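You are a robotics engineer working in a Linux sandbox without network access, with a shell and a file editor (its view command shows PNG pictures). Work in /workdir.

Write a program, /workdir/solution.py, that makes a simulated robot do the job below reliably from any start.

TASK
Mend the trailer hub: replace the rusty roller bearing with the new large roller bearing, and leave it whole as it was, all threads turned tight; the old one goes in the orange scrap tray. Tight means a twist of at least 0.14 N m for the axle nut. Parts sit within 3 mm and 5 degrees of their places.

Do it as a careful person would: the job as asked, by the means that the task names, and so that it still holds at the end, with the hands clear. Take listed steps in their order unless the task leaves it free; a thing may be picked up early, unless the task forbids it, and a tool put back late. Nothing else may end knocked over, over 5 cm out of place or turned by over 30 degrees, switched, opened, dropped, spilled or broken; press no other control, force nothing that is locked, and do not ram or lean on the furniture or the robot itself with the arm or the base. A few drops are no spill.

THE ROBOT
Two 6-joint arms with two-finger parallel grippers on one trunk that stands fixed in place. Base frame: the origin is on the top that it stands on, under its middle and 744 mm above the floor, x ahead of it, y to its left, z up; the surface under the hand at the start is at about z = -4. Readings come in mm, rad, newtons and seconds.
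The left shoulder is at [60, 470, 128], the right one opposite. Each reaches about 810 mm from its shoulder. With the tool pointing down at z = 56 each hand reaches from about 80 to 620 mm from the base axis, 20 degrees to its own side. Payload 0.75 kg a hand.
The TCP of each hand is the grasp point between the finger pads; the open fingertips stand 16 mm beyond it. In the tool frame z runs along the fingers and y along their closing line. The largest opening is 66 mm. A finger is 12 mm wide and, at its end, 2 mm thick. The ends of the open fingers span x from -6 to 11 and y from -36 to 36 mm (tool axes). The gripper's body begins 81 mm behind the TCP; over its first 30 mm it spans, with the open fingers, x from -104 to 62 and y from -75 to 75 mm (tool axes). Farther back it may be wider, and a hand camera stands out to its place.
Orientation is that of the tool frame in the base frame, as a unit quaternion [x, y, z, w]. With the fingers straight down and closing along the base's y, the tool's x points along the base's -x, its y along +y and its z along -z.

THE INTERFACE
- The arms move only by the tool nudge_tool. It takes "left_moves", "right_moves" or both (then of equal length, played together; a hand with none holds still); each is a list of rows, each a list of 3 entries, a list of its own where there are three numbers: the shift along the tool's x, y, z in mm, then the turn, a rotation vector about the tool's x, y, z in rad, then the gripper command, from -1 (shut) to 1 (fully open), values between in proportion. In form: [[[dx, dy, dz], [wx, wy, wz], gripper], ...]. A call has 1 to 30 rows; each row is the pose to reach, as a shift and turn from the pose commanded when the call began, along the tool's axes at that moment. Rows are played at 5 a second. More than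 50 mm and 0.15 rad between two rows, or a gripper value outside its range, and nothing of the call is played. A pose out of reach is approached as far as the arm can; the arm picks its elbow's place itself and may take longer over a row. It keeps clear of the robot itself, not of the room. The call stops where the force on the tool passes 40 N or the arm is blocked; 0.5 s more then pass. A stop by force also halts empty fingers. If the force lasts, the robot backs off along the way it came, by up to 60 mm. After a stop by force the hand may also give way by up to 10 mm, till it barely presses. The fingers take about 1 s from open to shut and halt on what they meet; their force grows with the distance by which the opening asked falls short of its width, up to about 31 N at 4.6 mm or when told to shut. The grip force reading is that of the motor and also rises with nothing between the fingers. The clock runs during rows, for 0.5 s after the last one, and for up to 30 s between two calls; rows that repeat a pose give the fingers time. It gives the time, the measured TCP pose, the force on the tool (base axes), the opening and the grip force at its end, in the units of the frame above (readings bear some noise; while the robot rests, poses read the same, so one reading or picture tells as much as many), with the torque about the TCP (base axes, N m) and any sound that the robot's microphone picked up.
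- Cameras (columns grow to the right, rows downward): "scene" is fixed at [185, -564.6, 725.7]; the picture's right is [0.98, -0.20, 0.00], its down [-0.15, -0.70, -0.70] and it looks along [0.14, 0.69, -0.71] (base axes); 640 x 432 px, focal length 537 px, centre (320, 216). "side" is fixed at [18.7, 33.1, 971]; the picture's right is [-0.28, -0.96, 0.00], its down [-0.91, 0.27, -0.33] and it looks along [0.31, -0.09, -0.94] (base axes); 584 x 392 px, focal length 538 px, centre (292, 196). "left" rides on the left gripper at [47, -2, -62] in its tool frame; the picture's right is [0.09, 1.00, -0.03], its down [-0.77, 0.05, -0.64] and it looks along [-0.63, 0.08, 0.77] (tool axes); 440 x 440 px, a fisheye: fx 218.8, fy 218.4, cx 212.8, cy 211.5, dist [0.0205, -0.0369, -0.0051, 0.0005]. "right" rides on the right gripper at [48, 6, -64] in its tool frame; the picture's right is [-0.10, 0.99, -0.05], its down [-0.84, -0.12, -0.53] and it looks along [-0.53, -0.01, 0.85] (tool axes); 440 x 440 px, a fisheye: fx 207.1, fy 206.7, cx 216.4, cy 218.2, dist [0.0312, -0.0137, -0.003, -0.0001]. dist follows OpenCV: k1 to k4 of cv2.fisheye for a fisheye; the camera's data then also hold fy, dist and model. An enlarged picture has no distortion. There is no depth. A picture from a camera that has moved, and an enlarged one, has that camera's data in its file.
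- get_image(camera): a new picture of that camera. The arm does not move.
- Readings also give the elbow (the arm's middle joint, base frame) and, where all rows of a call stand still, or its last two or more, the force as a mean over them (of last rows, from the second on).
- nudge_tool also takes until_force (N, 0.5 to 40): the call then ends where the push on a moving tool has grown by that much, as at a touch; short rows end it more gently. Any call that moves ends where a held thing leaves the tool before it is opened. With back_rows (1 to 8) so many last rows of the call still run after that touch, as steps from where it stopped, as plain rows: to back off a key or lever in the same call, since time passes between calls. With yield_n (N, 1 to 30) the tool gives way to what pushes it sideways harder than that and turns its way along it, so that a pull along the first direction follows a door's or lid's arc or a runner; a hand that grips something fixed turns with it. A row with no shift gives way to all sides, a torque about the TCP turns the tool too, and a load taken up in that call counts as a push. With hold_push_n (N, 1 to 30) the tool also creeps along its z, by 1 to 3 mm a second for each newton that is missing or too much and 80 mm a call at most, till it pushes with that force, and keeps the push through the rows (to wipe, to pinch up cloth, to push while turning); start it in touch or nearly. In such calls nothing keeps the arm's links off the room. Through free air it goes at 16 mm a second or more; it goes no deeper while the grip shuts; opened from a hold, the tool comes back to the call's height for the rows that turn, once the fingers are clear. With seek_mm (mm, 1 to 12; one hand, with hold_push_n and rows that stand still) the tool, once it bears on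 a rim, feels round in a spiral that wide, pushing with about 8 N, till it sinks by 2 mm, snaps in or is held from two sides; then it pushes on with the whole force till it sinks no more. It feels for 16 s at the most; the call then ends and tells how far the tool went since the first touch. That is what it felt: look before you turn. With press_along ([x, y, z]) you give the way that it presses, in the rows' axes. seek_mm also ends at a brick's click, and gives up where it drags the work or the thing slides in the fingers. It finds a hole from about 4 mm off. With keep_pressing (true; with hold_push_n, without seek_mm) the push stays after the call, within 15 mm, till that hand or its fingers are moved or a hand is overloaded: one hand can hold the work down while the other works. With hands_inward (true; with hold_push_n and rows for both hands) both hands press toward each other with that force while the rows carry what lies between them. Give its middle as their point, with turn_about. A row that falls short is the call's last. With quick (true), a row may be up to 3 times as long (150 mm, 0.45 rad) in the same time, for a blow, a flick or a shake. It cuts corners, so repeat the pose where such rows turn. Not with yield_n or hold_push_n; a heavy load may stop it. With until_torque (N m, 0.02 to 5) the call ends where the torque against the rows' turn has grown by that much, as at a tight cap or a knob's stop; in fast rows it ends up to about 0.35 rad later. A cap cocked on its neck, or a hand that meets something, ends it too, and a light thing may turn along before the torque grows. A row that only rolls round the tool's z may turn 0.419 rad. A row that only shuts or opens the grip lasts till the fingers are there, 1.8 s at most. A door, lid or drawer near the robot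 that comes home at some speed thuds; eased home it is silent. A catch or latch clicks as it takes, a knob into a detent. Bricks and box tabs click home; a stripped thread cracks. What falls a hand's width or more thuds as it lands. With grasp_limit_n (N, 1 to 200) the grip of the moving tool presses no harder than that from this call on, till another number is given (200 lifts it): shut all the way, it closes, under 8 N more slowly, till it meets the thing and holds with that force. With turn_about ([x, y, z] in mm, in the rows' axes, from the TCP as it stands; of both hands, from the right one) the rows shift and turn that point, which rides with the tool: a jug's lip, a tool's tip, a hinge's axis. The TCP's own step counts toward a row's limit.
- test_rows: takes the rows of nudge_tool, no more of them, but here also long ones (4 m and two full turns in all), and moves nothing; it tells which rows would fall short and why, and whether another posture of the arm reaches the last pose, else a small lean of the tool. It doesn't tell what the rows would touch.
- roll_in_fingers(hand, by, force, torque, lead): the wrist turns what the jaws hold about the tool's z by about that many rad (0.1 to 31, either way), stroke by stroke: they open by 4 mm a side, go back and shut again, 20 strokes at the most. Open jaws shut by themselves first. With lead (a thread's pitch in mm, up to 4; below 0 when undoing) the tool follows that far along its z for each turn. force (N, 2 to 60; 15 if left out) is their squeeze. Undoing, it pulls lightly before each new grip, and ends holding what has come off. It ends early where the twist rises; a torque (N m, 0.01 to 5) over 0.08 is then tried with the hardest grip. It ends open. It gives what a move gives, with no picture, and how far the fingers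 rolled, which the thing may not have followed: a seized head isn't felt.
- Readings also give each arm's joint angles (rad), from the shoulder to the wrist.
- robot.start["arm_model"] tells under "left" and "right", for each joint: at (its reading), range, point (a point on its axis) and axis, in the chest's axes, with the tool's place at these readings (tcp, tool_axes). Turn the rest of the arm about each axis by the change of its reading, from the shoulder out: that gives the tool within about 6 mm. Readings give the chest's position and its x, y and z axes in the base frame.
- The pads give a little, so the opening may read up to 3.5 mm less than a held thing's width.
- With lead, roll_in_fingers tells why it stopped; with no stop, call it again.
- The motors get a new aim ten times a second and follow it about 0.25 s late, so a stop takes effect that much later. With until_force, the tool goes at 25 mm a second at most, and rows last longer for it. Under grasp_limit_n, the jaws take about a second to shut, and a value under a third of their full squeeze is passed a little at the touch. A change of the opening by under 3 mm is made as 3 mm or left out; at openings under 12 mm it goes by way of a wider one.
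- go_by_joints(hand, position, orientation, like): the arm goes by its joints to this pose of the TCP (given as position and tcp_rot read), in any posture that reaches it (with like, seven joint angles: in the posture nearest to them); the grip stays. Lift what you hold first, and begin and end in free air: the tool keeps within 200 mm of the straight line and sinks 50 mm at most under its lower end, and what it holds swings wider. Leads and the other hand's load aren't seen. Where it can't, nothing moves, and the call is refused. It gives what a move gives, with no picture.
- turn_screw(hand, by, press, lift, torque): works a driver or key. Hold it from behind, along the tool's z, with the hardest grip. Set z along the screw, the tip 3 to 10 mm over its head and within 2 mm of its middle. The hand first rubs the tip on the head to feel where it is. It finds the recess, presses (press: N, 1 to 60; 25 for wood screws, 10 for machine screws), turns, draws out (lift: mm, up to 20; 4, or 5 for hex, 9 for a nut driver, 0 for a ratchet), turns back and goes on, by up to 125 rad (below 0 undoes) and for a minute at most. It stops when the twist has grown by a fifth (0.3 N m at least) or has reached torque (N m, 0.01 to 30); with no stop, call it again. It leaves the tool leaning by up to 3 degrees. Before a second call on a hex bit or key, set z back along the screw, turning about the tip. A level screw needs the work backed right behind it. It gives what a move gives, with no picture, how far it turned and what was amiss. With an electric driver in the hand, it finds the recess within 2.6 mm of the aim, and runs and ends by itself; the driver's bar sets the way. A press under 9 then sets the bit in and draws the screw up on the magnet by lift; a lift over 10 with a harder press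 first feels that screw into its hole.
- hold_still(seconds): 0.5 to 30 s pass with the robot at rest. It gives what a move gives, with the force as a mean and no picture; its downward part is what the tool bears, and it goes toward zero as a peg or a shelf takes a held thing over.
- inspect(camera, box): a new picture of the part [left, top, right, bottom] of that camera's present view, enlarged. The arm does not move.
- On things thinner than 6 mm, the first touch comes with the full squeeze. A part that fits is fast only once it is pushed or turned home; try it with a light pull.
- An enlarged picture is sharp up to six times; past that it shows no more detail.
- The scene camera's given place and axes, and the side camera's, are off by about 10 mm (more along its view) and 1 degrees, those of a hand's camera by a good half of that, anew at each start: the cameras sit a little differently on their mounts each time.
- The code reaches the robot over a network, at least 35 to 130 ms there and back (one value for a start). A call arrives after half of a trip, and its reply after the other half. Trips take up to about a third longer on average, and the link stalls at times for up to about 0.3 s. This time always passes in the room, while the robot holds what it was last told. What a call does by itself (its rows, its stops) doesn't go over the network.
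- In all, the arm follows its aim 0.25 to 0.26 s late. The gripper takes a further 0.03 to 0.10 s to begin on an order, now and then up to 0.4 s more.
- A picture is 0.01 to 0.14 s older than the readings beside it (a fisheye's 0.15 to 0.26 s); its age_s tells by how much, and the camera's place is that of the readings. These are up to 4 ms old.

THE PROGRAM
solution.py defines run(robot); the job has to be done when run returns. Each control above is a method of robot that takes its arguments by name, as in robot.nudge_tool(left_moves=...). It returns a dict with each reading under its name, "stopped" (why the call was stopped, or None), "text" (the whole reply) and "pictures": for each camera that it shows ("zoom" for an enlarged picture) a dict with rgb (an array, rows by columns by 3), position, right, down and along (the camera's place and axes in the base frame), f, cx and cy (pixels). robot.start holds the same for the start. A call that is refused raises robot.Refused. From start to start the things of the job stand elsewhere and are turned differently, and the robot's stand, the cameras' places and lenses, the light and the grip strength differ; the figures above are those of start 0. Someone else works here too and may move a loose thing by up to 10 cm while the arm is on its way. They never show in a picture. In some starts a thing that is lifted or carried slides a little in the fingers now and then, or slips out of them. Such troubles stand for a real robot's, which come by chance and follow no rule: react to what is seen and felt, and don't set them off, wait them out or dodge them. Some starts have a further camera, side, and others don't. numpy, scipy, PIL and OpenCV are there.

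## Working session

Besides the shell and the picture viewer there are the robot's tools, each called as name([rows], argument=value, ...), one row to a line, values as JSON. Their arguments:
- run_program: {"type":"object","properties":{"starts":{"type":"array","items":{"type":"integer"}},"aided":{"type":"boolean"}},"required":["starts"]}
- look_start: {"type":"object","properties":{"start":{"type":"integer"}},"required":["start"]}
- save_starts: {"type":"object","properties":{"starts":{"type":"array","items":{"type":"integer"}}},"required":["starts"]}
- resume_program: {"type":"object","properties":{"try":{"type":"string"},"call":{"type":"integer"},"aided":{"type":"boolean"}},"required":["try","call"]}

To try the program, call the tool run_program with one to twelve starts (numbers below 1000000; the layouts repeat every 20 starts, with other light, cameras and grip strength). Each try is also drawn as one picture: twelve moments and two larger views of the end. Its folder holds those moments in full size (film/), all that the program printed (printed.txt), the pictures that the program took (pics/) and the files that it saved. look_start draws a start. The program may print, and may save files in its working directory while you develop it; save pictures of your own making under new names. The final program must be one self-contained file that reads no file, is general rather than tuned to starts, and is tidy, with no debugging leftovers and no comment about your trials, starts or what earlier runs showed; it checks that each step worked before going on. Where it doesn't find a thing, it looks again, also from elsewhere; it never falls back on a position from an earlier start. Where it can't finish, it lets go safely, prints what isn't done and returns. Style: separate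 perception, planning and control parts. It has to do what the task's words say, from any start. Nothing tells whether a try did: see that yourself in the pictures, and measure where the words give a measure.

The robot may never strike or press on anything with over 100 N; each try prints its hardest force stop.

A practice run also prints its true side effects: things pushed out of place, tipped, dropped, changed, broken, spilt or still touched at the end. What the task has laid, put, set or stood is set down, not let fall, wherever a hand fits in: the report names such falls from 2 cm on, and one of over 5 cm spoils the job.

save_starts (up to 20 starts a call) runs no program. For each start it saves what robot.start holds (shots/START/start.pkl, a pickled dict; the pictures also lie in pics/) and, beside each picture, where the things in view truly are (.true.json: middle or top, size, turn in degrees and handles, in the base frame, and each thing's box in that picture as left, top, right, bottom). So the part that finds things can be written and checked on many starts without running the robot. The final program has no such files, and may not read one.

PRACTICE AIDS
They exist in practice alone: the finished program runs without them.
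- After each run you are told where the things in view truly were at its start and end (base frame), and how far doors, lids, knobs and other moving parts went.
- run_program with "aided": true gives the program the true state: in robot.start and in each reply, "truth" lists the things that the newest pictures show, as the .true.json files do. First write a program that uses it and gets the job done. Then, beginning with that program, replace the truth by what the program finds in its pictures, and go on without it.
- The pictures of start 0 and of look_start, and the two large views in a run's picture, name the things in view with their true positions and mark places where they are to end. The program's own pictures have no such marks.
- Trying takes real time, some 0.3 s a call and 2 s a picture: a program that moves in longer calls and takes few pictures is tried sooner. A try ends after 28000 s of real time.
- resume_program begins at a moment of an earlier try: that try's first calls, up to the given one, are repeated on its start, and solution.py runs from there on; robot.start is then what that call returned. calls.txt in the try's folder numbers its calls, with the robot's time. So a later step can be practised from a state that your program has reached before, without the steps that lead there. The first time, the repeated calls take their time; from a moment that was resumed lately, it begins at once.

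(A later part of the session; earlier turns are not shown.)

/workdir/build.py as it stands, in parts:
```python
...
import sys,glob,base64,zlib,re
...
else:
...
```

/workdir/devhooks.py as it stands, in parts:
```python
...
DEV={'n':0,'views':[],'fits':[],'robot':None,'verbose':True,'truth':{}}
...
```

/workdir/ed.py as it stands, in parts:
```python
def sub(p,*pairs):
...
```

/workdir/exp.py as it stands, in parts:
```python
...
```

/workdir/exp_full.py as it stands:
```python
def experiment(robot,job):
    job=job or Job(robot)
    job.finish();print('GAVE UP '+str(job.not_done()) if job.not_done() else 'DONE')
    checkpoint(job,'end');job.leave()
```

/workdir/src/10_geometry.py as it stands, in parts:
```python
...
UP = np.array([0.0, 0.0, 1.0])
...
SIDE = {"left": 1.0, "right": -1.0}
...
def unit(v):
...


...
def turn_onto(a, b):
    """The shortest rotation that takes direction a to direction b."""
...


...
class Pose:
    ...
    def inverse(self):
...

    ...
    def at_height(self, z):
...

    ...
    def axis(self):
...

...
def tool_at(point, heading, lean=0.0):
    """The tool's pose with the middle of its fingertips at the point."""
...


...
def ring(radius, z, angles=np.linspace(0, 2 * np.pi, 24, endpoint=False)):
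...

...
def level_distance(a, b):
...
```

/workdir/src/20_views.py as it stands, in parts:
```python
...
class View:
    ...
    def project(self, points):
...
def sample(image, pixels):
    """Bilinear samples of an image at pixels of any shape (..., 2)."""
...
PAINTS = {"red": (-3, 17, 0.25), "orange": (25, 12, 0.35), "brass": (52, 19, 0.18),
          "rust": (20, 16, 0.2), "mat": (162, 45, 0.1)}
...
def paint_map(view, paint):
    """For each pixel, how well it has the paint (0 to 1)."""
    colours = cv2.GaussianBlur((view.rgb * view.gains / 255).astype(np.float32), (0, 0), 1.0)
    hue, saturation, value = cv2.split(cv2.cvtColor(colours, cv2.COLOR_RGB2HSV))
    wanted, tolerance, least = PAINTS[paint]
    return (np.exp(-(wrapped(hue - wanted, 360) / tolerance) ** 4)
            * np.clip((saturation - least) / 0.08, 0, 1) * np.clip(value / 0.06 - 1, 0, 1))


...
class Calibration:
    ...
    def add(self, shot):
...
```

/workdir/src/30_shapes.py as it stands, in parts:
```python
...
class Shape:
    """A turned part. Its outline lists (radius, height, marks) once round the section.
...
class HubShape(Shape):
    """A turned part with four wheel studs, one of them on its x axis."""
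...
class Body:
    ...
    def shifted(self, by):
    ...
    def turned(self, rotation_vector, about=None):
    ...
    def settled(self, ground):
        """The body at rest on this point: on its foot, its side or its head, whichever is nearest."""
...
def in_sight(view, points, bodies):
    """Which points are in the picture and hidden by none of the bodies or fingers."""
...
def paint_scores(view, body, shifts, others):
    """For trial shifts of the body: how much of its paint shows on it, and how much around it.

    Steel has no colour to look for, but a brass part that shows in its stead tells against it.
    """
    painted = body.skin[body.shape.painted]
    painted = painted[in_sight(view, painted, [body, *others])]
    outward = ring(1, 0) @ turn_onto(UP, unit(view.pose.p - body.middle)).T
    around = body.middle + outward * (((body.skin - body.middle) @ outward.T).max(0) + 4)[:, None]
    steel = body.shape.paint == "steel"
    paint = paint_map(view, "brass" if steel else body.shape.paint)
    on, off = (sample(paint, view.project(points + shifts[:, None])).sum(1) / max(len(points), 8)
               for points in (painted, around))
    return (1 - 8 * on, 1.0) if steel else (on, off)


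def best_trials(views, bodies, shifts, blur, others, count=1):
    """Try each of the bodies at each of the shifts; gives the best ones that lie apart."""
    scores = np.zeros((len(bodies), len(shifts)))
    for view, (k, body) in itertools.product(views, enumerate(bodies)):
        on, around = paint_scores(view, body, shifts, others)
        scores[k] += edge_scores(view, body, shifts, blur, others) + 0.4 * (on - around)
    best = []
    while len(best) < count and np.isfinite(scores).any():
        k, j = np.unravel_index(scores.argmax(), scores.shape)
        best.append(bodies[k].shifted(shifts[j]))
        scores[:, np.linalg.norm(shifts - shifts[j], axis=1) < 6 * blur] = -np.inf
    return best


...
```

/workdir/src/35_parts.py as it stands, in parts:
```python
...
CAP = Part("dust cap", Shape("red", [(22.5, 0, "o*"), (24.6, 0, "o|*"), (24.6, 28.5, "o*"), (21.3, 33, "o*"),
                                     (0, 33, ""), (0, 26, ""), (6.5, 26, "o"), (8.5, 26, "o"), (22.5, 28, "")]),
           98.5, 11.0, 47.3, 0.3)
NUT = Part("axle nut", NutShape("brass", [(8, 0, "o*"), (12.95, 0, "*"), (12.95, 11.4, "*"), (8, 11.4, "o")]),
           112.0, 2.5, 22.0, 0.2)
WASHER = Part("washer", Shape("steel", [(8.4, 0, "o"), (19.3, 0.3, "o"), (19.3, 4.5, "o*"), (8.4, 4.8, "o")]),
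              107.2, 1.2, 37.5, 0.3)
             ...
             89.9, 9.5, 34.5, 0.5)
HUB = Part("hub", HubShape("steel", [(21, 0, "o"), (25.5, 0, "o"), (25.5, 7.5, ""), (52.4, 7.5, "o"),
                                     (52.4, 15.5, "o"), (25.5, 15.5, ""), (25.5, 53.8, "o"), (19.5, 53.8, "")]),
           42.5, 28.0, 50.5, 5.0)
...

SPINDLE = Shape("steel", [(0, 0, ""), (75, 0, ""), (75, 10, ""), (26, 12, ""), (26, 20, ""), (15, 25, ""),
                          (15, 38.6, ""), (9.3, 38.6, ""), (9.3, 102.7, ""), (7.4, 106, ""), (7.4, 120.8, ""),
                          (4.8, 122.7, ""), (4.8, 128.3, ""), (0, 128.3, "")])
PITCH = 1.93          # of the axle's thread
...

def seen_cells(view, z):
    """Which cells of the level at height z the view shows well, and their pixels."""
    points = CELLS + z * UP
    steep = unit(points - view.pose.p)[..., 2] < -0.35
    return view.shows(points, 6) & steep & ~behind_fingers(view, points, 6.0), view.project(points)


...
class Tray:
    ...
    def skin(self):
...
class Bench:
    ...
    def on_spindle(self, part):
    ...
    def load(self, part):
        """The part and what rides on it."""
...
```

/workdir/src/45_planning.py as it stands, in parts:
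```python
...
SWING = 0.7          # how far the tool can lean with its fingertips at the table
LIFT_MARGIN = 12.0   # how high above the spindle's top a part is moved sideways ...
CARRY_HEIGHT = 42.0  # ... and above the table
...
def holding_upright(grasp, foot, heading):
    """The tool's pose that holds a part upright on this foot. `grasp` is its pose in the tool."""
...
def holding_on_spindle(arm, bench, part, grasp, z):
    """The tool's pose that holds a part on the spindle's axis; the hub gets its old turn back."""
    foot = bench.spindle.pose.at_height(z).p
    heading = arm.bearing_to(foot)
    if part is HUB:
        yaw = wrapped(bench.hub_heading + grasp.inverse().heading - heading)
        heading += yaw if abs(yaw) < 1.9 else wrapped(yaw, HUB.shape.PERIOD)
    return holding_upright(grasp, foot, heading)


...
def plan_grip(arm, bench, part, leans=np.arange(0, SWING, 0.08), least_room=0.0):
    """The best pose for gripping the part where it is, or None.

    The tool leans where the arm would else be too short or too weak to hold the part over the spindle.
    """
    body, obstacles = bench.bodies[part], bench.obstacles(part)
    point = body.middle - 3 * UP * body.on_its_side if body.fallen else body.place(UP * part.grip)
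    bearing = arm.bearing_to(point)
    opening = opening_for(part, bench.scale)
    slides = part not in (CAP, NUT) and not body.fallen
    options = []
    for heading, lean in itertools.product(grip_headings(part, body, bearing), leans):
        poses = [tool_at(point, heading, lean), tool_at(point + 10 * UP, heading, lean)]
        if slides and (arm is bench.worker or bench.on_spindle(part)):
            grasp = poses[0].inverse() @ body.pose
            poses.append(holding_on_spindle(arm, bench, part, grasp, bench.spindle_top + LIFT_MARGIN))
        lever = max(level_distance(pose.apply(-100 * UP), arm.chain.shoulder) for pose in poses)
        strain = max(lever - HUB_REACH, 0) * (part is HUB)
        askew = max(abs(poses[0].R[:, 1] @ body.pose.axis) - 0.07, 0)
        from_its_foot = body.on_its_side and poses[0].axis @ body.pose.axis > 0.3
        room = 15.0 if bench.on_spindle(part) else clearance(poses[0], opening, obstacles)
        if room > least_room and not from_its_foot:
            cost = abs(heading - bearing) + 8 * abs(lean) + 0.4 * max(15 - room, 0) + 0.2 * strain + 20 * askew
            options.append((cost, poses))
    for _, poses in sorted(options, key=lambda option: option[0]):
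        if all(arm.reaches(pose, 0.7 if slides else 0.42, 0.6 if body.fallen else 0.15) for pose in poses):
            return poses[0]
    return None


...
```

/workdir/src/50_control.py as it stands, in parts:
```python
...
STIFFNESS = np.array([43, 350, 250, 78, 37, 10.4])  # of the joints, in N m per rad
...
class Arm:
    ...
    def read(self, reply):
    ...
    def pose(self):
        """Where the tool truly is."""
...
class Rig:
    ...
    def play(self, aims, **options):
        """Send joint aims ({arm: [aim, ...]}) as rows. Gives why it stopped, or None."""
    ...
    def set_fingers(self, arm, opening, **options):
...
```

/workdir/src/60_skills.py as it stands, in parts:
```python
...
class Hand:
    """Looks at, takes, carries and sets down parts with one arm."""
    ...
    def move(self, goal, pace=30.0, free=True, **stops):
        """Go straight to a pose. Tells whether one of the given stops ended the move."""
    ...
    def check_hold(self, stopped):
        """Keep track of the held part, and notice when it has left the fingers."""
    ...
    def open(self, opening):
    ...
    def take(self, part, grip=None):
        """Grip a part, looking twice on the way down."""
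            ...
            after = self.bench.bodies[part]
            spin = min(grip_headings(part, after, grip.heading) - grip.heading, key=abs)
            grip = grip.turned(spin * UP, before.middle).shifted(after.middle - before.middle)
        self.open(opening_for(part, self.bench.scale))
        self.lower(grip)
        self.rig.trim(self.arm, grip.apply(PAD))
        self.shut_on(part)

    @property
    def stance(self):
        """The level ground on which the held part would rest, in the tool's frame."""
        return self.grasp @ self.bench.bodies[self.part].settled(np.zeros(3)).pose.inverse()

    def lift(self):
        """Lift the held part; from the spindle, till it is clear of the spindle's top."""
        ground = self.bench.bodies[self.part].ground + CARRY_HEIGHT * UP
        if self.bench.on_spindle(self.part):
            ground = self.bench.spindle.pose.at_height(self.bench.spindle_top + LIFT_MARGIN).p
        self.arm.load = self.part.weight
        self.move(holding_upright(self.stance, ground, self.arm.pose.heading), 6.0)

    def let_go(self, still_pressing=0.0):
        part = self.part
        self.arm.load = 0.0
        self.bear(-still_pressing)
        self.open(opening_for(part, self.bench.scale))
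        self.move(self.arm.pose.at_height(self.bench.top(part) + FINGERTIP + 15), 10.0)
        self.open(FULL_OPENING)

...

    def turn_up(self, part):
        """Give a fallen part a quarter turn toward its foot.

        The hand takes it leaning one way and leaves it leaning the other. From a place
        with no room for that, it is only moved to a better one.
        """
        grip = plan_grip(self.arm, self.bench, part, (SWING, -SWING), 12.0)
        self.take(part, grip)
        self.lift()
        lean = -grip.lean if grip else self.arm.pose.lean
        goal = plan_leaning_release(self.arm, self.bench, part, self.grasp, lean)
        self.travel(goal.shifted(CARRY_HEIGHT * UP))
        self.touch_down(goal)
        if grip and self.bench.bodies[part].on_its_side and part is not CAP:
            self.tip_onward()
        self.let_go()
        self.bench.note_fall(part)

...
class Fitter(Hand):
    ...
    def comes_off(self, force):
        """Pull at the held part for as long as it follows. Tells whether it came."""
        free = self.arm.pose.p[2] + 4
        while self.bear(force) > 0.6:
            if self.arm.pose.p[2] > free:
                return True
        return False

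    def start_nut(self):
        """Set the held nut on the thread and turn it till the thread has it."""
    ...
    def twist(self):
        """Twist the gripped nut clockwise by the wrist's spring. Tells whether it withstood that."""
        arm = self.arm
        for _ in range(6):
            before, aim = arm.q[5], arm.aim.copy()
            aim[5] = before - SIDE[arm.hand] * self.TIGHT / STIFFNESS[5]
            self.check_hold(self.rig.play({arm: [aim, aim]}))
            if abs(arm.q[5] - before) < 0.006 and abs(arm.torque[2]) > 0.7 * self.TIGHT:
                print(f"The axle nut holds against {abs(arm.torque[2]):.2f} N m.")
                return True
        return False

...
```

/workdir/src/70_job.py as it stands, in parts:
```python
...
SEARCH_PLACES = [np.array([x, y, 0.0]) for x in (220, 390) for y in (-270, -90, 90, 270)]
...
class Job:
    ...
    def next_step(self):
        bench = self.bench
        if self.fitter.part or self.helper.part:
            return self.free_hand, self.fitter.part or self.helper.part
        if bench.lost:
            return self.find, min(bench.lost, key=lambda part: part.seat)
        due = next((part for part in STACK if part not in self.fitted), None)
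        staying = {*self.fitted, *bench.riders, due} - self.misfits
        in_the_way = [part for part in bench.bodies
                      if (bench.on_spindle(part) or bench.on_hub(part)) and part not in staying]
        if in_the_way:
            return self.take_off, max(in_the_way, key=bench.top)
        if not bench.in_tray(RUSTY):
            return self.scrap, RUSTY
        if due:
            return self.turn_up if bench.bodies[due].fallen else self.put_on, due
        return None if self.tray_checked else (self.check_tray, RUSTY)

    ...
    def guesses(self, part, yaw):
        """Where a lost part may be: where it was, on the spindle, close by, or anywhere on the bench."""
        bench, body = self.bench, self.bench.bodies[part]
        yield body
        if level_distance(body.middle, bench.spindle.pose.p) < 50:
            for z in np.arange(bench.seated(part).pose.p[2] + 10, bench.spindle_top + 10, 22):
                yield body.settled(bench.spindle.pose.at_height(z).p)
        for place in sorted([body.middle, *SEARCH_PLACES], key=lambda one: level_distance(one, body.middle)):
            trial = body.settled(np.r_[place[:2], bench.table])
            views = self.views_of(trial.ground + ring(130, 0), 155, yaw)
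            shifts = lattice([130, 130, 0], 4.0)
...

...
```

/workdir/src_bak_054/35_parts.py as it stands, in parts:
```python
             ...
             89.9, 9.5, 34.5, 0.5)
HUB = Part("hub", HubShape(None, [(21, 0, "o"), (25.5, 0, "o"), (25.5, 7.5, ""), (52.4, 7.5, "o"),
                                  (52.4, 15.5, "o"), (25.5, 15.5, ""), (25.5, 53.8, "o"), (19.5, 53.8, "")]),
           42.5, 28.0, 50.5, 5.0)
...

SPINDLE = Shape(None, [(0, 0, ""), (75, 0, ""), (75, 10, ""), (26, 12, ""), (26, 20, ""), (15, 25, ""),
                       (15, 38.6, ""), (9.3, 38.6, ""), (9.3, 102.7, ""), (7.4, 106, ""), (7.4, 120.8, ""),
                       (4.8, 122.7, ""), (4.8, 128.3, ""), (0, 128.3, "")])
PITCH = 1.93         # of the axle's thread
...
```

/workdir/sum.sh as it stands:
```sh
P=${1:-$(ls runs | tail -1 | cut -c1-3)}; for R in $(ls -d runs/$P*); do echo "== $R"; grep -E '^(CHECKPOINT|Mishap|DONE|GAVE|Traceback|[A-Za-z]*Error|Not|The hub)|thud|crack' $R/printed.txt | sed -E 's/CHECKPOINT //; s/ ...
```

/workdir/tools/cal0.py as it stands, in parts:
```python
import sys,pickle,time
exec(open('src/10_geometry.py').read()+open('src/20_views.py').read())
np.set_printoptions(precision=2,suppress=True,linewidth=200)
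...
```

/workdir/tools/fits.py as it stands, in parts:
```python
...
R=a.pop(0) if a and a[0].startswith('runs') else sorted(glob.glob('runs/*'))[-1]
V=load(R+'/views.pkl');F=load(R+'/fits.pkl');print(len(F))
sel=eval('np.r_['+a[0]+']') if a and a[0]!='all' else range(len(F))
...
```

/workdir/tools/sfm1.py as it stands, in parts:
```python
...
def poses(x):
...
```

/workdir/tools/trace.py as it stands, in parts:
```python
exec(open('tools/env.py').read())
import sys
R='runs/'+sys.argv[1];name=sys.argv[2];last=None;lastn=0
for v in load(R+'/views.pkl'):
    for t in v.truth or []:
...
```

```bash
cd /workdir && cat > /tmp/e.py <<'E'
from ed import sub
sub('20_views.py',
'''    wanted, tolerance, least = PAINTS[paint]
''','''    if paint == "black":
        dull = np.clip((0.62 - value) / 0.12, 0, 1) * np.clip((0.32 - saturation) / 0.06, 0, 1)
        return dull * np.clip(2 - 2 * paint_map(view, "mat"), 0, 1)
    wanted, tolerance, least = PAINTS[paint]
''')
sub('30_shapes.py',
('''    """For trial shifts of the body: how much of its paint shows on it, and how much around it.
''','''def best_trials'''),
'''    """For trial shifts of the body: how much of its paint shows on it, and how much around it.

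    Black is also in holes and shadows, so brass that shows in its stead tells against it.
    """
    def share(paint, points):
        pixels = view.project(points + shifts[:, None])
        return sample(paint_map(view, paint), pixels).sum(1) / max(len(points), 8)

    paint = body.shape.paint
    if paint is None:
        return 1.0, 1.0
    painted = body.skin[body.shape.painted]
    painted = painted[in_sight(view, painted, [body, *others])]
    outward = ring(1, 0) @ turn_onto(UP, unit(view.pose.p - body.middle)).T
    around = body.middle + outward * (((body.skin - body.middle) @ outward.T).max(0) + 4)[:, None]
    against = 8 * share("brass", painted) if paint == "black" else 0.0
    return share(paint, painted) - against, share(paint, around)


''',
'''    @property
    def fallen(self):
''','''    @property
    def askew(self):
        return self.pose.tilt > 0.3

    @property
    def fallen(self):
''')
sub('35_parts.py',
'''Shape("steel", [(8.4, 0, "o"), (19.3, 0.3, "o"),''','''Shape("black", [(8.4, 0, "o*"), (19.3, 0.3, "o"),''',
'''HubShape("steel", [(21, 0, "o"), (25.5, 0, "o"), (25.5, 7.5, ""), (52.4, 7.5, "o"),
                                     (52.4''','''HubShape(None, [(21, 0, "o"), (25.5, 0, "o"), (25.5, 7.5, ""), (52.4, 7.5, "o"),
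                                  (52.4''',
'''SPINDLE = Shape("steel", [(0, 0, ""), (75, 0, ""), (75, 10, ""), (26, 12, ""), (26, 20, ""), (15, 25, ""),
                          (15, 38.6, ""), (9.3, 38.6, ""), (9.3, 102.7, ""), (7.4, 106, ""), (7.4, 120.8, ""),
                          (4.8''','''SPINDLE = Shape(None, [(0, 0, ""), (75, 0, ""), (75, 10, ""), (26, 12, ""), (26, 20, ""), (15, 25, ""),
                       (15, 38.6, ""), (9.3, 38.6, ""), (9.3, 102.7, ""), (7.4, 106, ""), (7.4, 120.8, ""),
                       (4.8''',
('''    if part is HUB:
        return [[upright]]''','''def seen_cells'''),
'''    angles = (0.17, 0.33) if part is HUB else (0.33, 0.66, 1.0)
    ways = [[upright] + [upright.turned(tilt) for angle in angles for tilt in ring(angle, 0)[::3]],
            [upright.turned(tilt).settled(guess.ground) for tilt in ring(np.pi / 2, 0)],
            [upright.turned([np.pi, 0, 0])]]
    return ways[:{HUB: 1, NUT: 2, WASHER: 2}.get(part, 3)]


''')
sub('45_planning.py',
'''    point = body.middle - 3 * UP * body.on_its_side if body.fallen else body.place(UP * part.grip)
''','''    point = (body.middle if body.fallen else body.place(UP * part.grip)) - 3 * np.sin(body.pose.tilt) * UP
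''',
"slides = part not in (CAP, NUT) and not body.fallen","slides = part not in (CAP, NUT) and not body.askew",
"askew = max(abs(poses[0]","aslant = max(abs(poses[0]","20 * askew","20 * aslant")
sub('60_skills.py',
('''        ground = self.bench.bodies[self.part].ground + CARRY_HEIGHT * UP''','''    def let_go'''),
'''        goal = self.arm.pose.shifted(CARRY_HEIGHT * UP)
        if self.bench.on_spindle(self.part):
            ground = self.bench.spindle.pose.at_height(self.bench.spindle_top + LIFT_MARGIN).p
            goal = holding_upright(self.stance, ground, self.arm.pose.heading)
        self.arm.load = self.part.weight
        self.move(goal, 6.0)

''',
('''    def turn_up(self, part):''','''        goal = plan_leaning_release'''),
'''    def turn_up(self, part):
        """Set a tilted part down level, or give a fallen one a quarter turn toward its foot.

        For the quarter turn the hand takes it leaning one way and leaves it leaning the other.
        From a place with no room for that, it is only moved to a better one.
        """
        quarter_turn = self.bench.bodies[part].fallen and part is not WASHER
        grip = plan_grip(self.arm, self.bench, part, (SWING, -SWING), 12.0) if quarter_turn else None
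        self.take(part, grip)
        self.lift()
        if quarter_turn:
            lean = -grip.lean if grip else self.arm.pose.lean
        else:
            lean = np.clip(np.arctan(self.grasp.axis[0] / self.grasp.axis[2]), -0.8 * SWING, 0.8 * SWING)
''',
('''            before, aim = arm.q[5], arm.aim.copy()''','''                return True
        return False

    # ----- the cap'''),
'''            before, aim = arm.q[5], arm.aim.copy()
            aim[5] -= SIDE[arm.hand] * (self.TIGHT - arm.torque[2]) / STIFFNESS[5]
            self.check_hold(self.rig.play({arm: [aim, aim]}))
            if abs(arm.q[5] - before) < 0.006 and arm.torque[2] > 0.85 * self.TIGHT:
                print(f"The axle nut holds against {arm.torque[2]:.2f} N m.")
''')
sub('70_job.py',
'''            return self.take_off, max(in_the_way, key=bench.top)
''','''            part = max(in_the_way, key=bench.top)
            loose = bench.bodies[part].askew and not bench.on_spindle(part)
            return self.turn_up if loose else self.take_off, part
''',
"bench.bodies[due].fallen else","bench.bodies[due].askew else",
"where it was, on the spindle, close by, or anywhere on the bench","where it was, on the spindle, on the hub, close by, or anywhere",
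'''        for place in sorted([body.middle, *SEARCH_PLACES]''','''        hub = bench.bodies[HUB]
        if part is not HUB and level_distance(body.middle, hub.middle) < hub.radius + 20:
            for place in hub.place(ring(HUB.shape.STUD_CIRCLE, 24.0)[::3]):
                yield body.settled(place)
        for place in sorted([body.middle, *SEARCH_PLACES]''')
E
PYTHONPATH=. python3 /tmp/e.py && python3 - <<'E'
exec(open('tools/env.py').read())
for lean in (0.3,-0.5):
    tool=tool_at(np.zeros(3),0.7,lean);g=tool.inverse()@Pose(np.zeros(3))
    print(lean,tool.lean,np.arctan(g.axis[0]/g.axis[2]))
for R in sorted(glob.glob('runs/055*')+glob.glob('runs/056*')+glob.glob('runs/057*')+glob.glob('runs/061*')):
    V=load(R+'/views.pkl');F=load(R+'/fits.pkl');out=[]
    for ks,bodies,sup in F:
        b=bodies[0]
        if b.shape is WASHER.shape: out.append(f"{sup:.2f}/{np.mean([paint_scores(V[k],b,np.zeros((1,3)),[])[0] for k in ks]):.2f}".replace('0.','.'))
    print(R[5:],' '.join(out[:16]))
E
```

```text
0.3 0.3 0.3
-0.5 -0.5 -0.5000000000000001
055_start21 .76/.93 .83/.90 .93/.97 .91/.99 .88/1.00 .77/.82
055_start22 .82/1.00 .85/.99 .89/1.00 .90/1.00 .87/1.00 .76/.95
055_start23 .81/1.00 .82/.98 .85/1.00 .92/1.00 .91/1.00 .80/.97
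055_start24 .82/.95 .84/.99 .92/1.00 .88/1.00 .92/1.00 .77/.96
055_start28 .89/1.00 .88/1.00 .92/1.00 .92/1.00 .93/1.00 .78/.95
055_start29 .60/.94 .68/.96 .85/.90 .80/.92 .78/.91 .77/.87
056_start20 
056_start25 .73/.95 .86/1.00 .84/.99 .85/.96 .90/1.00 .84/1.00 .92/1.00 .88/1.00 .90/1.00 .88/1.00 .92/1.00 .93/1.00 .88/1.00 .89/1.00 .79/.98
056_start26 .85/.94 .86/.91 .88/.92 .87/.93 .91/.94 .94/1.00 .92/1.00 .30/.43 .60/-.00
056_start27 .79/.97 .82/.95 .78/.97 .77/.95 .85/1.00 .89/.97 .90/.98 .17/-.68 .93/1.00
056_start41 .78/.98 .80/.95 .81/.97 .81/.96 .87/1.00 .86/1.00 .84/1.00 .88/1.00 .87/1.00 .75/.96
056_start43 
057_start20 .73/.95 .70/.94 .86/1.00 .83/1.00 .84/1.00 .77/.96
057_start61 .84/.97 .86/.93 .91/1.00 .93/1.00 .88/1.00 .75/.96
057_start62 .81/1.00 .83/.99 .90/1.00 .89/1.00 .89/1.00 .79/.96
057_start63 .84/1.00 .85/.99 .89/1.00 .92/1.00 .92/1.00 .81/.98
057_start64 .76/.95 .68/.94 .78/.99 .90/.99 .78/.99 .74/.90
057_start65 .66/.95 .67/.94 .82/.96 .85/.89 .82/.96 .76/.92
057_start66 .81/.97 .80/.95 .93/1.00 .92/1.00 .90/1.00 .73/.95
057_start67 .79/1.00 .83/1.00 .84/1.00 .87/1.00 .84/1.00 .72/.98
057_start68 .83/1.00 .83/.99 .92/1.00 .91/1.00 .91/1.00 .74/.96
057_start69 .72/.96 .85/.99 .88/1.00 .82/1.00 .88/1.00 .76/.97
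061_start80 .74/.98 .70/.92 .88/1.00 .86/1.00 .86/1.00 .76/.97
061_start82 .85/1.00 .82/1.00 .90/1.00
061_start83 .87/1.00 .82/.97 .91/1.00 .93/1.00 .91/1.00 .78/.96
061_start85 .76/.99 .75/.92 .89/1.00 .81/1.00 .90/1.00 .80/.95
061_start86 .79/.96 .80/.96 .90/1.00 .92/1.00 .90/1.00 .74/.93
061_start89 .80/.95 .83/1.00 .89/1.00 .89/1.00 .90/1.00 .80/.98
```

```bash
cd /workdir && cat > exp_hubdrop.py <<'E'
DROPPED=set()
_travel=Hand.travel
def _dev_travel(s,goal):
    if s.part is HUB and not DROPPED and s.bench.on_spindle(HUB):
        DROPPED.add(HUB)
        h=np.random.default_rng(DEV['n']).uniform(35,135)
        _travel(s,goal.shifted((h-CARRY_HEIGHT)*UP))
        print('Mishap: INJECT',round(h))
        s.rig.set_fingers(s.arm,s.width+10)
        s.width=100;s.check_hold(True)
    _travel(s,goal)
Hand.travel=_dev_travel
E
cat exp_hubdrop.py exp_full.py > exp.py && python3 build.py exp.py
```

```text
105472 bytes
```

run_program(starts=[120,121,122,124,125,126,128,129], aided=true)

```text
start 120: the program ran to its end; ended at 1465 s after 859 calls; force stops 0; side effects: none; picture: runs/063_start120/film.png
truly, at the start (base frame, mm): large roller bearing middle [280.0, -205.0, 4.0], turned 168.0 degrees; trailer hub middle [348.0, -7.0, 67.0], turned -84.0 degrees; dust cap middle [348.0, -7.0, 114.0], turned -84.0 degrees; scrap top [368.0, 259.0, 0.0], turned -74.0 degrees; orange scrap tray middle [368.0, 259.0, 10.0], turned -74.0 degrees; trailer hub leaflet middle [585.0, 35.0, 127.0], turned -82.0 degrees; orange blade fuse middle [319.0, -362.0, 19.0], turned -135.0 degrees; green blade fuse middle [278.0, -404.0, 19.0], turned -135.0 degrees; green blade fuse middle [349.0, -392.0, 19.0], turned -135.0 degrees; yellow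 blade fuse middle [308.0, -434.0, 19.0], turned -135.0 degrees; orange blade fuse middle [379.0, -421.0, 19.0], turned -135.0 degrees; fuse stand middle [343.0, -428.0, 5.0], turned -135.0 degrees
truly, at the end (base frame, mm): large roller bearing middle [348.0, -7.0, 43.0], turned 176.0 degrees; trailer hub middle [348.0, -7.0, 67.0], turned -85.0 degrees; dust cap middle [348.0, -7.0, 114.0], turned -82.0 degrees; rusty roller bearing middle [369.0, 260.0, 8.0], turned -123.0 degrees; scrap top [368.0, 259.0, 0.0], turned -74.0 degrees; green blade fuse middle [278.0, -404.0, 19.0], turned -135.0 degrees; orange blade fuse middle [319.0, -362.0, 19.0], turned -135.0 degrees; yellow blade fuse middle [308.0, -434.0, 19.0], turned -135.0 degrees; green blade fuse middle [349.0, -392.0, 19.0], turned -135.0 degrees; red blade fuse middle [338.0, -463.0, 19.0], turned -135.0 degrees; orange blade fuse middle [379.0, -421.0, 19.0], turned -135.0 degrees; fuse stand middle [343.0, -428.0, 5.0], turned -135.0 degrees; yellow blade fuse middle [367.0, -493.0, 19.0], turned -135.0 degrees; blue blade fuse middle [409.0, -451.0, 19.0], turned -135.0 degrees; orange scrap tray middle [368.0, 259.0, 10.0], turned -74.0 degrees

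start 121: the program ran to its end; ended at 1092 s after 671 calls; force stops 0; side effects: none; picture: runs/063_start121/film.png
truly, at the start (base frame, mm): large roller bearing middle [334.0, -152.0, 4.0], turned 0.0 degrees; trailer hub middle [372.0, 106.0, 66.0], turned -97.0 degrees; dust cap middle [372.0, 106.0, 111.0], turned -97.0 degrees; scrap top [409.0, 323.0, 0.0], turned -84.0 degrees; orange scrap tray middle [409.0, 323.0, 10.0], turned -84.0 degrees; orange blade fuse middle [199.0, -275.0, 21.0], turned -110.0 degrees; green blade fuse middle [241.0, -290.0, 21.0], turned -110.0 degrees; orange blade fuse middle [283.0, -305.0, 21.0], turned -110.0 degrees; blue blade fuse middle [325.0, -320.0, 21.0], turned -110.0 degrees; fuse stand middle [251.0, -327.0, 6.0], turned -110.0 degrees; green blade fuse middle [178.0, -334.0, 21.0], turned -110.0 degrees; yellow blade fuse middle [220.0, -349.0, 21.0], turned -110.0 degrees; red blade fuse middle [262.0, -364.0, 21.0], turned -110.0 degrees; trailer hub leaflet middle [591.0, 67.0, 125.0], turned -96.0 degrees; yellow blade fuse middle [304.0, -379.0, 21.0], turned -110.0 degrees
truly, at the end (base frame, mm): large roller bearing middle [372.0, 107.0, 42.0], turned 54.0 degrees; trailer hub middle [372.0, 107.0, 66.0], turned -97.0 degrees; dust cap middle [372.0, 106.0, 111.0], turned -42.0 degrees; rusty roller bearing middle [409.0, 322.0, 8.0], turned -69.0 degrees; scrap top [409.0, 323.0, 0.0], turned -84.0 degrees; red blade fuse middle [262.0, -364.0, 21.0], turned -110.0 degrees; yellow blade fuse middle [220.0, -349.0, 21.0], turned -110.0 degrees; yellow blade fuse middle [304.0, -379.0, 21.0], turned -110.0 degrees; orange blade fuse middle [283.0, -305.0, 21.0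], turned -110.0 degrees; green blade fuse middle [241.0, -290.0, 21.0], turned -110.0 degrees; green blade fuse middle [178.0, -334.0, 21.0], turned -110.0 degrees; blue blade fuse middle [325.0, -320.0, 21.0], turned -110.0 degrees; fuse stand middle [251.0, -327.0, 6.0], turned -110.0 degrees; orange blade fuse middle [199.0, -275.0, 21.0], turned -110.0 degrees; orange scrap tray middle [409.0, 323.0, 10.0], turned -84.0 degrees; fuse block leaflet middle [499.0, -601.0, 125.0], turned -106.0 degrees

start 122: the program ran to its end; ended at 1256 s after 724 calls; force stops 0; side effects: none; picture: runs/063_start122/film.png
truly, at the start (base frame, mm): large roller bearing middle [308.0, -179.0, 6.0], turned -121.0 degrees; trailer hub middle [326.0, -60.0, 67.0], turned -85.0 degrees; dust cap middle [326.0, -60.0, 111.0], turned -85.0 degrees; scrap top [371.0, 103.0, 2.0], turned -116.0 degrees; orange scrap tray middle [371.0, 103.0, 13.0], turned -116.0 degrees; trailer hub leaflet middle [575.0, -111.0, 123.0], turned -83.0 degrees; blue blade fuse middle [351.0, -463.0, 25.0], turned -68.0 degrees
truly, at the end (base frame, mm): large roller bearing middle [326.0, -60.0, 44.0], turned -78.0 degrees; trailer hub middle [327.0, -60.0, 67.0], turned -85.0 degrees; dust cap middle [326.0, -60.0, 111.0], turned -80.0 degrees; rusty roller bearing middle [370.0, 103.0, 10.0], turned -7.0 degrees; scrap top [371.0, 103.0, 2.0], turned -116.0 degrees; orange blade fuse middle [307.0, -480.0, 25.0], turned -68.0 degrees; green blade fuse middle [263.0, -498.0, 25.0], turned -68.0 degrees; blue blade fuse middle [351.0, -463.0, 25.0], turned -68.0 degrees; orange blade fuse middle [219.0, -515.0, 25.0], turned -68.0 degrees; fuse stand middle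 [297.0, -520.0, 9.0], turned -68.0 degrees; red blade fuse middle [331.0, -542.0, 25.0], turned -68.0 degrees; yellow blade fuse middle [287.0, -560.0, 25.0], turned -68.0 degrees; yellow blade fuse middle [376.0, -525.0, 25.0], turned -68.0 degrees; green blade fuse middle [243.0, -577.0, 25.0], turned -68.0 degrees; orange scrap tray middle [371.0, 103.0, 13.0], turned -116.0 degrees; trailer hub leaflet middle [575.0, -111.0, 123.0], turned -83.0 degrees

start 124: the program ran to its end; ended at 1643 s after 894 calls; force stops 0; side effects: hb rusty was dropped, not set down; hb hub was dropped, not set down; picture: runs/063_start124/film.png
truly, at the start (base frame, mm): large roller bearing middle [408.0, -185.0, 8.0], turned 11.0 degrees; trailer hub middle [332.0, 28.0, 68.0], turned -91.0 degrees; dust cap middle [332.0, 28.0, 113.0], turned -91.0 degrees; scrap top [380.0, 231.0, 4.0], turned -91.0 degrees; orange scrap tray middle [380.0, 231.0, 15.0], turned -91.0 degrees; trailer hub leaflet middle [550.0, -51.0, 130.0], turned -89.0 degrees; orange blade fuse middle [252.0, -303.0, 26.0], turned -107.0 degrees; green blade fuse middle [296.0, -317.0, 26.0], turned -107.0 degrees; orange blade fuse middle [340.0, -330.0, 26.0], turned -107.0 degrees; blue blade fuse middle [385.0, -344.0, 26.0], turned -107.0 degrees; green blade fuse middle [233.0, -366.0, 26.0], turned -107.0 degrees; fuse stand middle [309.0, -355.0, 10.0], turned -107.0 degrees; yellow blade fuse middle [277.0, -379.0, 26.0], turned -107.0 degrees; red blade fuse middle [322.0, -393.0, 26.0], turned -107.0 degrees; yellow blade fuse middle [366.0, -406.0, 26.0], turned -107.0 degrees
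truly, at the end (base frame, mm): large roller bearing middle [408.0, -185.0, 8.0], turned 11.0 degrees; trailer hub middle [155.0, 46.0, 26.0], turned -105.0 degrees; small roller bearing middle [155.0, 45.0, 54.0], turned -105.0 degrees; axle washer middle [155.0, 45.0, 65.0], turned -105.0 degrees; axle nut middle [250.0, 233.0, 5.0], turned 70.0 degrees; dust cap middle [242.0, 147.0, 16.0], turned -149.0 degrees; rusty roller bearing middle [259.0, 77.0, 20.0], turned -58.0 degrees; scrap top [380.0, 231.0, 4.0], turned -91.0 degrees; green blade fuse middle [233.0, -366.0, 26.0], turned -107.0 degrees; orange blade fuse middle [252.0, -303.0, 26.0], turned -107.0 degrees; yellow blade fuse middle [277.0, -379.0, 26.0], turned -107.0 degrees; green blade fuse middle [296.0, -317.0, 26.0], turned -107.0 degrees; fuse stand middle [309.0, -355.0, 10.0], turned -107.0 degrees; red blade fuse middle [322.0, -393.0, 26.0], turned -107.0 degrees; orange blade fuse middle [340.0, -330.0, 26.0], turned -107.0 degrees; yellow blade fuse middle [366.0, -406.0, 26.0], turned -107.0 degrees

start 125: the program ran to its end; ended at 1166 s after 699 calls; force stops 0; side effects: none; picture: runs/063_start125/film.png
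truly, at the start (base frame, mm): large roller bearing middle [241.0, -108.0, 6.0], turned 22.0 degrees; trailer hub middle [341.0, -11.0, 69.0], turned -87.0 degrees; dust cap middle [341.0, -11.0, 116.0], turned -87.0 degrees; scrap top [327.0, 224.0, 2.0], turned -55.0 degrees; orange scrap tray middle [327.0, 224.0, 12.0], turned -55.0 degrees; trailer hub leaflet middle [576.0, 71.0, 121.0], turned -80.0 degrees; orange blade fuse middle [265.0, -361.0, 21.0], turned -132.0 degrees; green blade fuse middle [296.0, -389.0, 21.0], turned -132.0 degrees; green blade fuse middle [226.0, -405.0, 21.0], turned -132.0 degrees; orange blade fuse middle [327.0, -417.0, 21.0], turned -132.0 degrees; yellow blade fuse middle [257.0, -433.0, 21.0], turned -132.0 degrees; fuse stand middle [292.0, -425.0, 7.0], turned -132.0 degrees; blue blade fuse middle [358.0, -444.0, 21.0], turned -132.0 degrees
truly, at the end (base frame, mm): large roller bearing middle [341.0, -11.0, 45.0], turned 15.0 degrees; trailer hub middle [341.0, -11.0, 69.0], turned -90.0 degrees; dust cap middle [341.0, -11.0, 116.0], turned -116.0 degrees; rusty roller bearing middle [327.0, 224.0, 10.0], turned 122.0 degrees; scrap top [327.0, 224.0, 2.0], turned -55.0 degrees; orange blade fuse middle [265.0, -361.0, 21.0], turned -132.0 degrees; green blade fuse middle [226.0, -405.0, 21.0], turned -132.0 degrees; green blade fuse middle [296.0, -389.0, 21.0], turned -132.0 degrees; yellow blade fuse middle [257.0, -433.0, 21.0], turned -132.0 degrees; orange blade fuse middle [327.0, -417.0, 21.0], turned -132.0 degrees; red blade fuse middle [288.0, -460.0, 21.0], turned -132.0 degrees; fuse stand middle [292.0, -425.0, 7.0], turned -132.0 degrees; blue blade fuse middle [358.0, -444.0, 21.0], turned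 -132.0 degrees; yellow blade fuse middle [319.0, -488.0, 21.0], turned -132.0 degrees; orange scrap tray middle [327.0, 224.0, 12.0], turned -55.0 degrees

start 126: the program ran to its end; ended at 2208 s after 1311 calls; force stops 0; side effects: none; picture: runs/063_start126/film.png
truly, at the start (base frame, mm): large roller bearing middle [417.0, -128.0, 6.0], turned 87.0 degrees; trailer hub middle [369.0, 106.0, 65.0], turned -97.0 degrees; dust cap middle [369.0, 106.0, 109.0], turned -97.0 degrees; scrap top [349.0, 326.0, 1.0], turned -112.0 degrees; orange scrap tray middle [349.0, 326.0, 12.0], turned -112.0 degrees; orange blade fuse middle [271.0, -303.0, 22.0], turned -93.0 degrees; blue blade fuse middle [315.0, -305.0, 22.0], turned -93.0 degrees; green blade fuse middle [227.0, -300.0, 22.0], turned -93.0 degrees; orange blade fuse middle [183.0, -298.0, 22.0], turned -93.0 degrees; fuse stand middle [248.0, -333.0, 8.0], turned -93.0 degrees; trailer hub leaflet middle [622.0, 126.0, 127.0], turned -98.0 degrees; red blade fuse middle [268.0, -365.0, 22.0], turned -93.0 degrees; yellow blade fuse middle [312.0, -367.0, 22.0], turned -93.0 degrees; yellow blade fuse middle [224.0, -363.0, 22.0], turned -93.0 degrees; green blade fuse middle [180.0, -361.0, 22.0], turned -93.0 degrees
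truly, at the end (base frame, mm): large roller bearing middle [369.0, 106.0, 43.0], turned 105.0 degrees; trailer hub middle [369.0, 106.0, 65.0], turned -97.0 degrees; small roller bearing middle [250.0, 25.0, 15.0], turned -174.0 degrees; axle washer middle [56.0, 166.0, 0.0], turned -122.0 degrees; axle nut middle [268.0, 190.0, 3.0], turned -106.0 degrees; dust cap middle [201.0, 242.0, 14.0], turned -103.0 degrees; rusty roller bearing middle [349.0, 327.0, 9.0], turned -72.0 degrees; scrap top [349.0, 326.0, 1.0], turned -112.0 degrees; red blade fuse middle [268.0, -365.0, 22.0], turned -93.0 degrees; yellow blade fuse middle [224.0, -363.0, 22.0], turned -93.0 degrees; yellow blade fuse middle [312.0, -367.0, 22.0], turned -93.0 degrees; orange blade fuse middle [271.0, -303.0, 22.0], turned -93.0 degrees; green blade fuse middle [227.0, -300.0, 22.0], turned -93.0 degrees; green blade fuse middle [180.0, -361.0, 22.0], turned -93.0 degrees; blue blade fuse middle [315.0, -305.0, 22.0], turned -93.0 degrees; orange blade fuse middle [183.0, -298.0, 22.0], turned -93.0 degrees

start 128: the program ran to its end; ended at 1318 s after 772 calls; force stops 0; side effects: none; picture: runs/063_start128/film.png
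truly, at the start (base frame, mm): large roller bearing middle [224.0, -212.0, 7.0], turned 179.0 degrees; trailer hub middle [293.0, -76.0, 68.0], turned -89.0 degrees; dust cap middle [293.0, -76.0, 113.0], turned -89.0 degrees; scrap top [295.0, 209.0, 3.0], turned -79.0 degrees; trailer hub leaflet middle [520.0, 11.0, 128.0], turned -88.0 degrees; orange scrap tray middle [295.0, 209.0, 13.0], turned -79.0 degrees; green blade fuse middle [318.0, -515.0, 23.0], turned -86.0 degrees; orange blade fuse middle [360.0, -512.0, 23.0], turned -86.0 degrees; orange blade fuse middle [275.0, -518.0, 23.0], turned -86.0 degrees; blue blade fuse middle [403.0, -509.0, 23.0], turned -86.0 degrees
truly, at the end (base frame, mm): large roller bearing middle [293.0, -75.0, 45.0], turned -179.0 degrees; trailer hub middle [292.0, -75.0, 68.0], turned -89.0 degrees; dust cap middle [293.0, -76.0, 113.0], turned -94.0 degrees; rusty roller bearing middle [296.0, 210.0, 11.0], turned 3.0 degrees; scrap top [295.0, 209.0, 3.0], turned -79.0 degrees; orange blade fuse middle [275.0, -518.0, 23.0], turned -86.0 degrees; green blade fuse middle [318.0, -515.0, 23.0], turned -86.0 degrees; orange blade fuse middle [360.0, -512.0, 23.0], turned -86.0 degrees; orange scrap tray middle [295.0, 209.0, 13.0], turned -79.0 degrees; blue blade fuse middle [403.0, -509.0, 23.0], turned -86.0 degrees; green blade fuse middle [279.0, -579.0, 23.0], turned -86.0 degrees; fuse stand middle [341.0, -544.0, 8.0], turned -86.0 degrees; yellow blade fuse middle [322.0, -576.0, 23.0], turned -86.0 degrees; red blade fuse middle [365.0, -572.0, 23.0], turned -86.0 degrees; yellow blade fuse middle [408.0, -569.0, 23.0], turned -86.0 degrees

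start 129: the program ran to its end; ended at 1243 s after 710 calls; force stops 0; side effects: none; picture: runs/063_start129/film.png
truly, at the start (base frame, mm): large roller bearing middle [278.0, -151.0, 5.0], turned 171.0 degrees; trailer hub middle [333.0, 20.0, 66.0], turned -90.0 degrees; dust cap middle [333.0, 20.0, 112.0], turned -90.0 degrees; scrap top [297.0, 215.0, 1.0], turned -112.0 degrees; orange scrap tray middle [297.0, 215.0, 12.0], turned -112.0 degrees; trailer hub leaflet middle [535.0, -73.0, 128.0], turned -87.0 degrees; blue blade fuse middle [313.0, -364.0, 21.0], turned -70.0 degrees; orange blade fuse middle [273.0, -379.0, 21.0], turned -70.0 degrees; green blade fuse middle [233.0, -394.0, 21.0], turned -70.0 degrees; orange blade fuse middle [192.0, -409.0, 21.0], turned -70.0 degrees; yellow blade fuse middle [334.0, -420.0, 21.0], turned -70.0 degrees; fuse stand middle [263.0, -415.0, 6.0], turned -70.0 degrees; red blade fuse middle [294.0, -435.0, 21.0], turned -70.0 degrees
truly, at the end (base frame, mm): large roller bearing middle [333.0, 20.0, 43.0], turned 111.0 degrees; trailer hub middle [332.0, 20.0, 66.0], turned -88.0 degrees; dust cap middle [333.0, 20.0, 112.0], turned -91.0 degrees; rusty roller bearing middle [297.0, 215.0, 9.0], turned -75.0 degrees; scrap top [297.0, 215.0, 1.0], turned -112.0 degrees; orange blade fuse middle [273.0, -379.0, 21.0], turned -70.0 degrees; green blade fuse middle [233.0, -394.0, 21.0], turned -70.0 degrees; blue blade fuse middle [313.0, -364.0, 21.0], turned -70.0 degrees; orange blade fuse middle [192.0, -409.0, 21.0], turned -70.0 degrees; red blade fuse middle [294.0, -435.0, 21.0], turned -70.0 degrees; yellow blade fuse middle [254.0, -451.0, 21.0], turned -70.0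 degrees; yellow blade fuse middle [334.0, -420.0, 21.0], turned -70.0 degrees; green blade fuse middle [213.0, -466.0, 21.0], turned -70.0 degrees; fuse stand middle [263.0, -415.0, 6.0], turned -70.0 degrees; orange scrap tray middle [297.0, 215.0, 12.0], turned -112.0 degrees; trailer hub leaflet middle [535.0, -73.0, 128.0], turned -87.0 degrees
```

```bash
cd /workdir && bash sum.sh
```

```text
== runs/063_start120
69 find new;76 - cap;131 - nut;254 - hub;!hub slipped;270 find hub;280 - hub;!INJECT 104;[298]thud;!hub slipped;300 find hub;313 - rusty;380 + new;466 + hub;!washer gone;471 find washer;544 + hub;626 + washer;668 + nut;798 + cap;853 check_tray rusty;DONE;858 end;
== runs/063_start121
69 find new;77 - cap;116 - nut;193 - hub;!INJECT 100;[218]thud;!hub slipped;220 find hub;232 - rusty;270 + new;386 + hub;!washer has shifted on the hub.;389 - washer;413 + hub;469 + washer;505 + nut;615 + cap;666 check_tray rusty;DONE;670 end;
== runs/063_start122
69 find new;76 - cap;120 - nut;227 - hub;!INJECT 60;!hub slipped;253 find hub;265 - rusty;328 + new;369 + hub;!washer has shifted on the hub.;373 - washer;398 + hub;468 + washer;510 + nut;666 + cap;718 check_tray rusty;DONE;723 end;
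== runs/063_start124
69 find new;143 - cap;183 - nut;278 - hub;!INJECT 101;[300]thud;!hub slipped;302 find hub;308 - rusty;[328]thud;!rusty slipped;330 find rusty;!rusty is not to be found.;GAVE UP ['the new is not fitted', 'the hub is not fitted', 'the small bearing is not fitte;894 end;
== runs/063_start125
69 find new;75 - cap;118 - nut;220 - hub;!INJECT 118;[240]thud;!hub slipped;242 find hub;248 - rusty;!rusty gone;293 find rusty;322 scrap rusty;359 + new;410 + hub;497 + nut;650 + cap;693 check_tray rusty;DONE;698 end;
== runs/063_start126
69 find new;77 - cap;118 - nut;238 - hub;!hub slipped;253 find hub;263 - hub;!INJECT 127;[280]thud;!hub slipped;282 find hub;306 - rusty;348 + new;!new slipped;403 find new;412 + new;421 + hub;!washer gone;426 find washer;504 + hub;!small gone;507 find small;519 + hub;!small gone;524 find small;538 + hub;!small gone;541 find small;553 + hub;!small gone;558 find small;570 turn_up small;!small slipped;587 find small;610 + hub;674 turn_up small;716 find small;!small is not to be found.;GAVE UP ['the small is not fitted', 'the washer is not fitted', 'the nut is not fitted', ';1310 end;
== runs/063_start128
69 find new;75 - cap;122 - nut;222 - hub;!INJECT 76;!hub slipped;245 find hub;269 - rusty;337 + new;386 + hub;!washer gone;389 find washer;435 + hub;494 turn_up washer;!fingers missed the washer.;505 find washer;513 + washer;547 + nut;706 + cap;766 check_tray rusty;DONE;771 end;
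== runs/063_start129
69 find new;77 - cap;120 - nut;255 - hub;!INJECT 66;!hub slipped;275 find hub;281 - rusty;!rusty slipped;303 find rusty;313 - rusty;!rusty slipped;332 find rusty;342 - rusty;374 + new;465 + hub;530 + nut;663 + cap;705 check_tray rusty;DONE;709 end;
```

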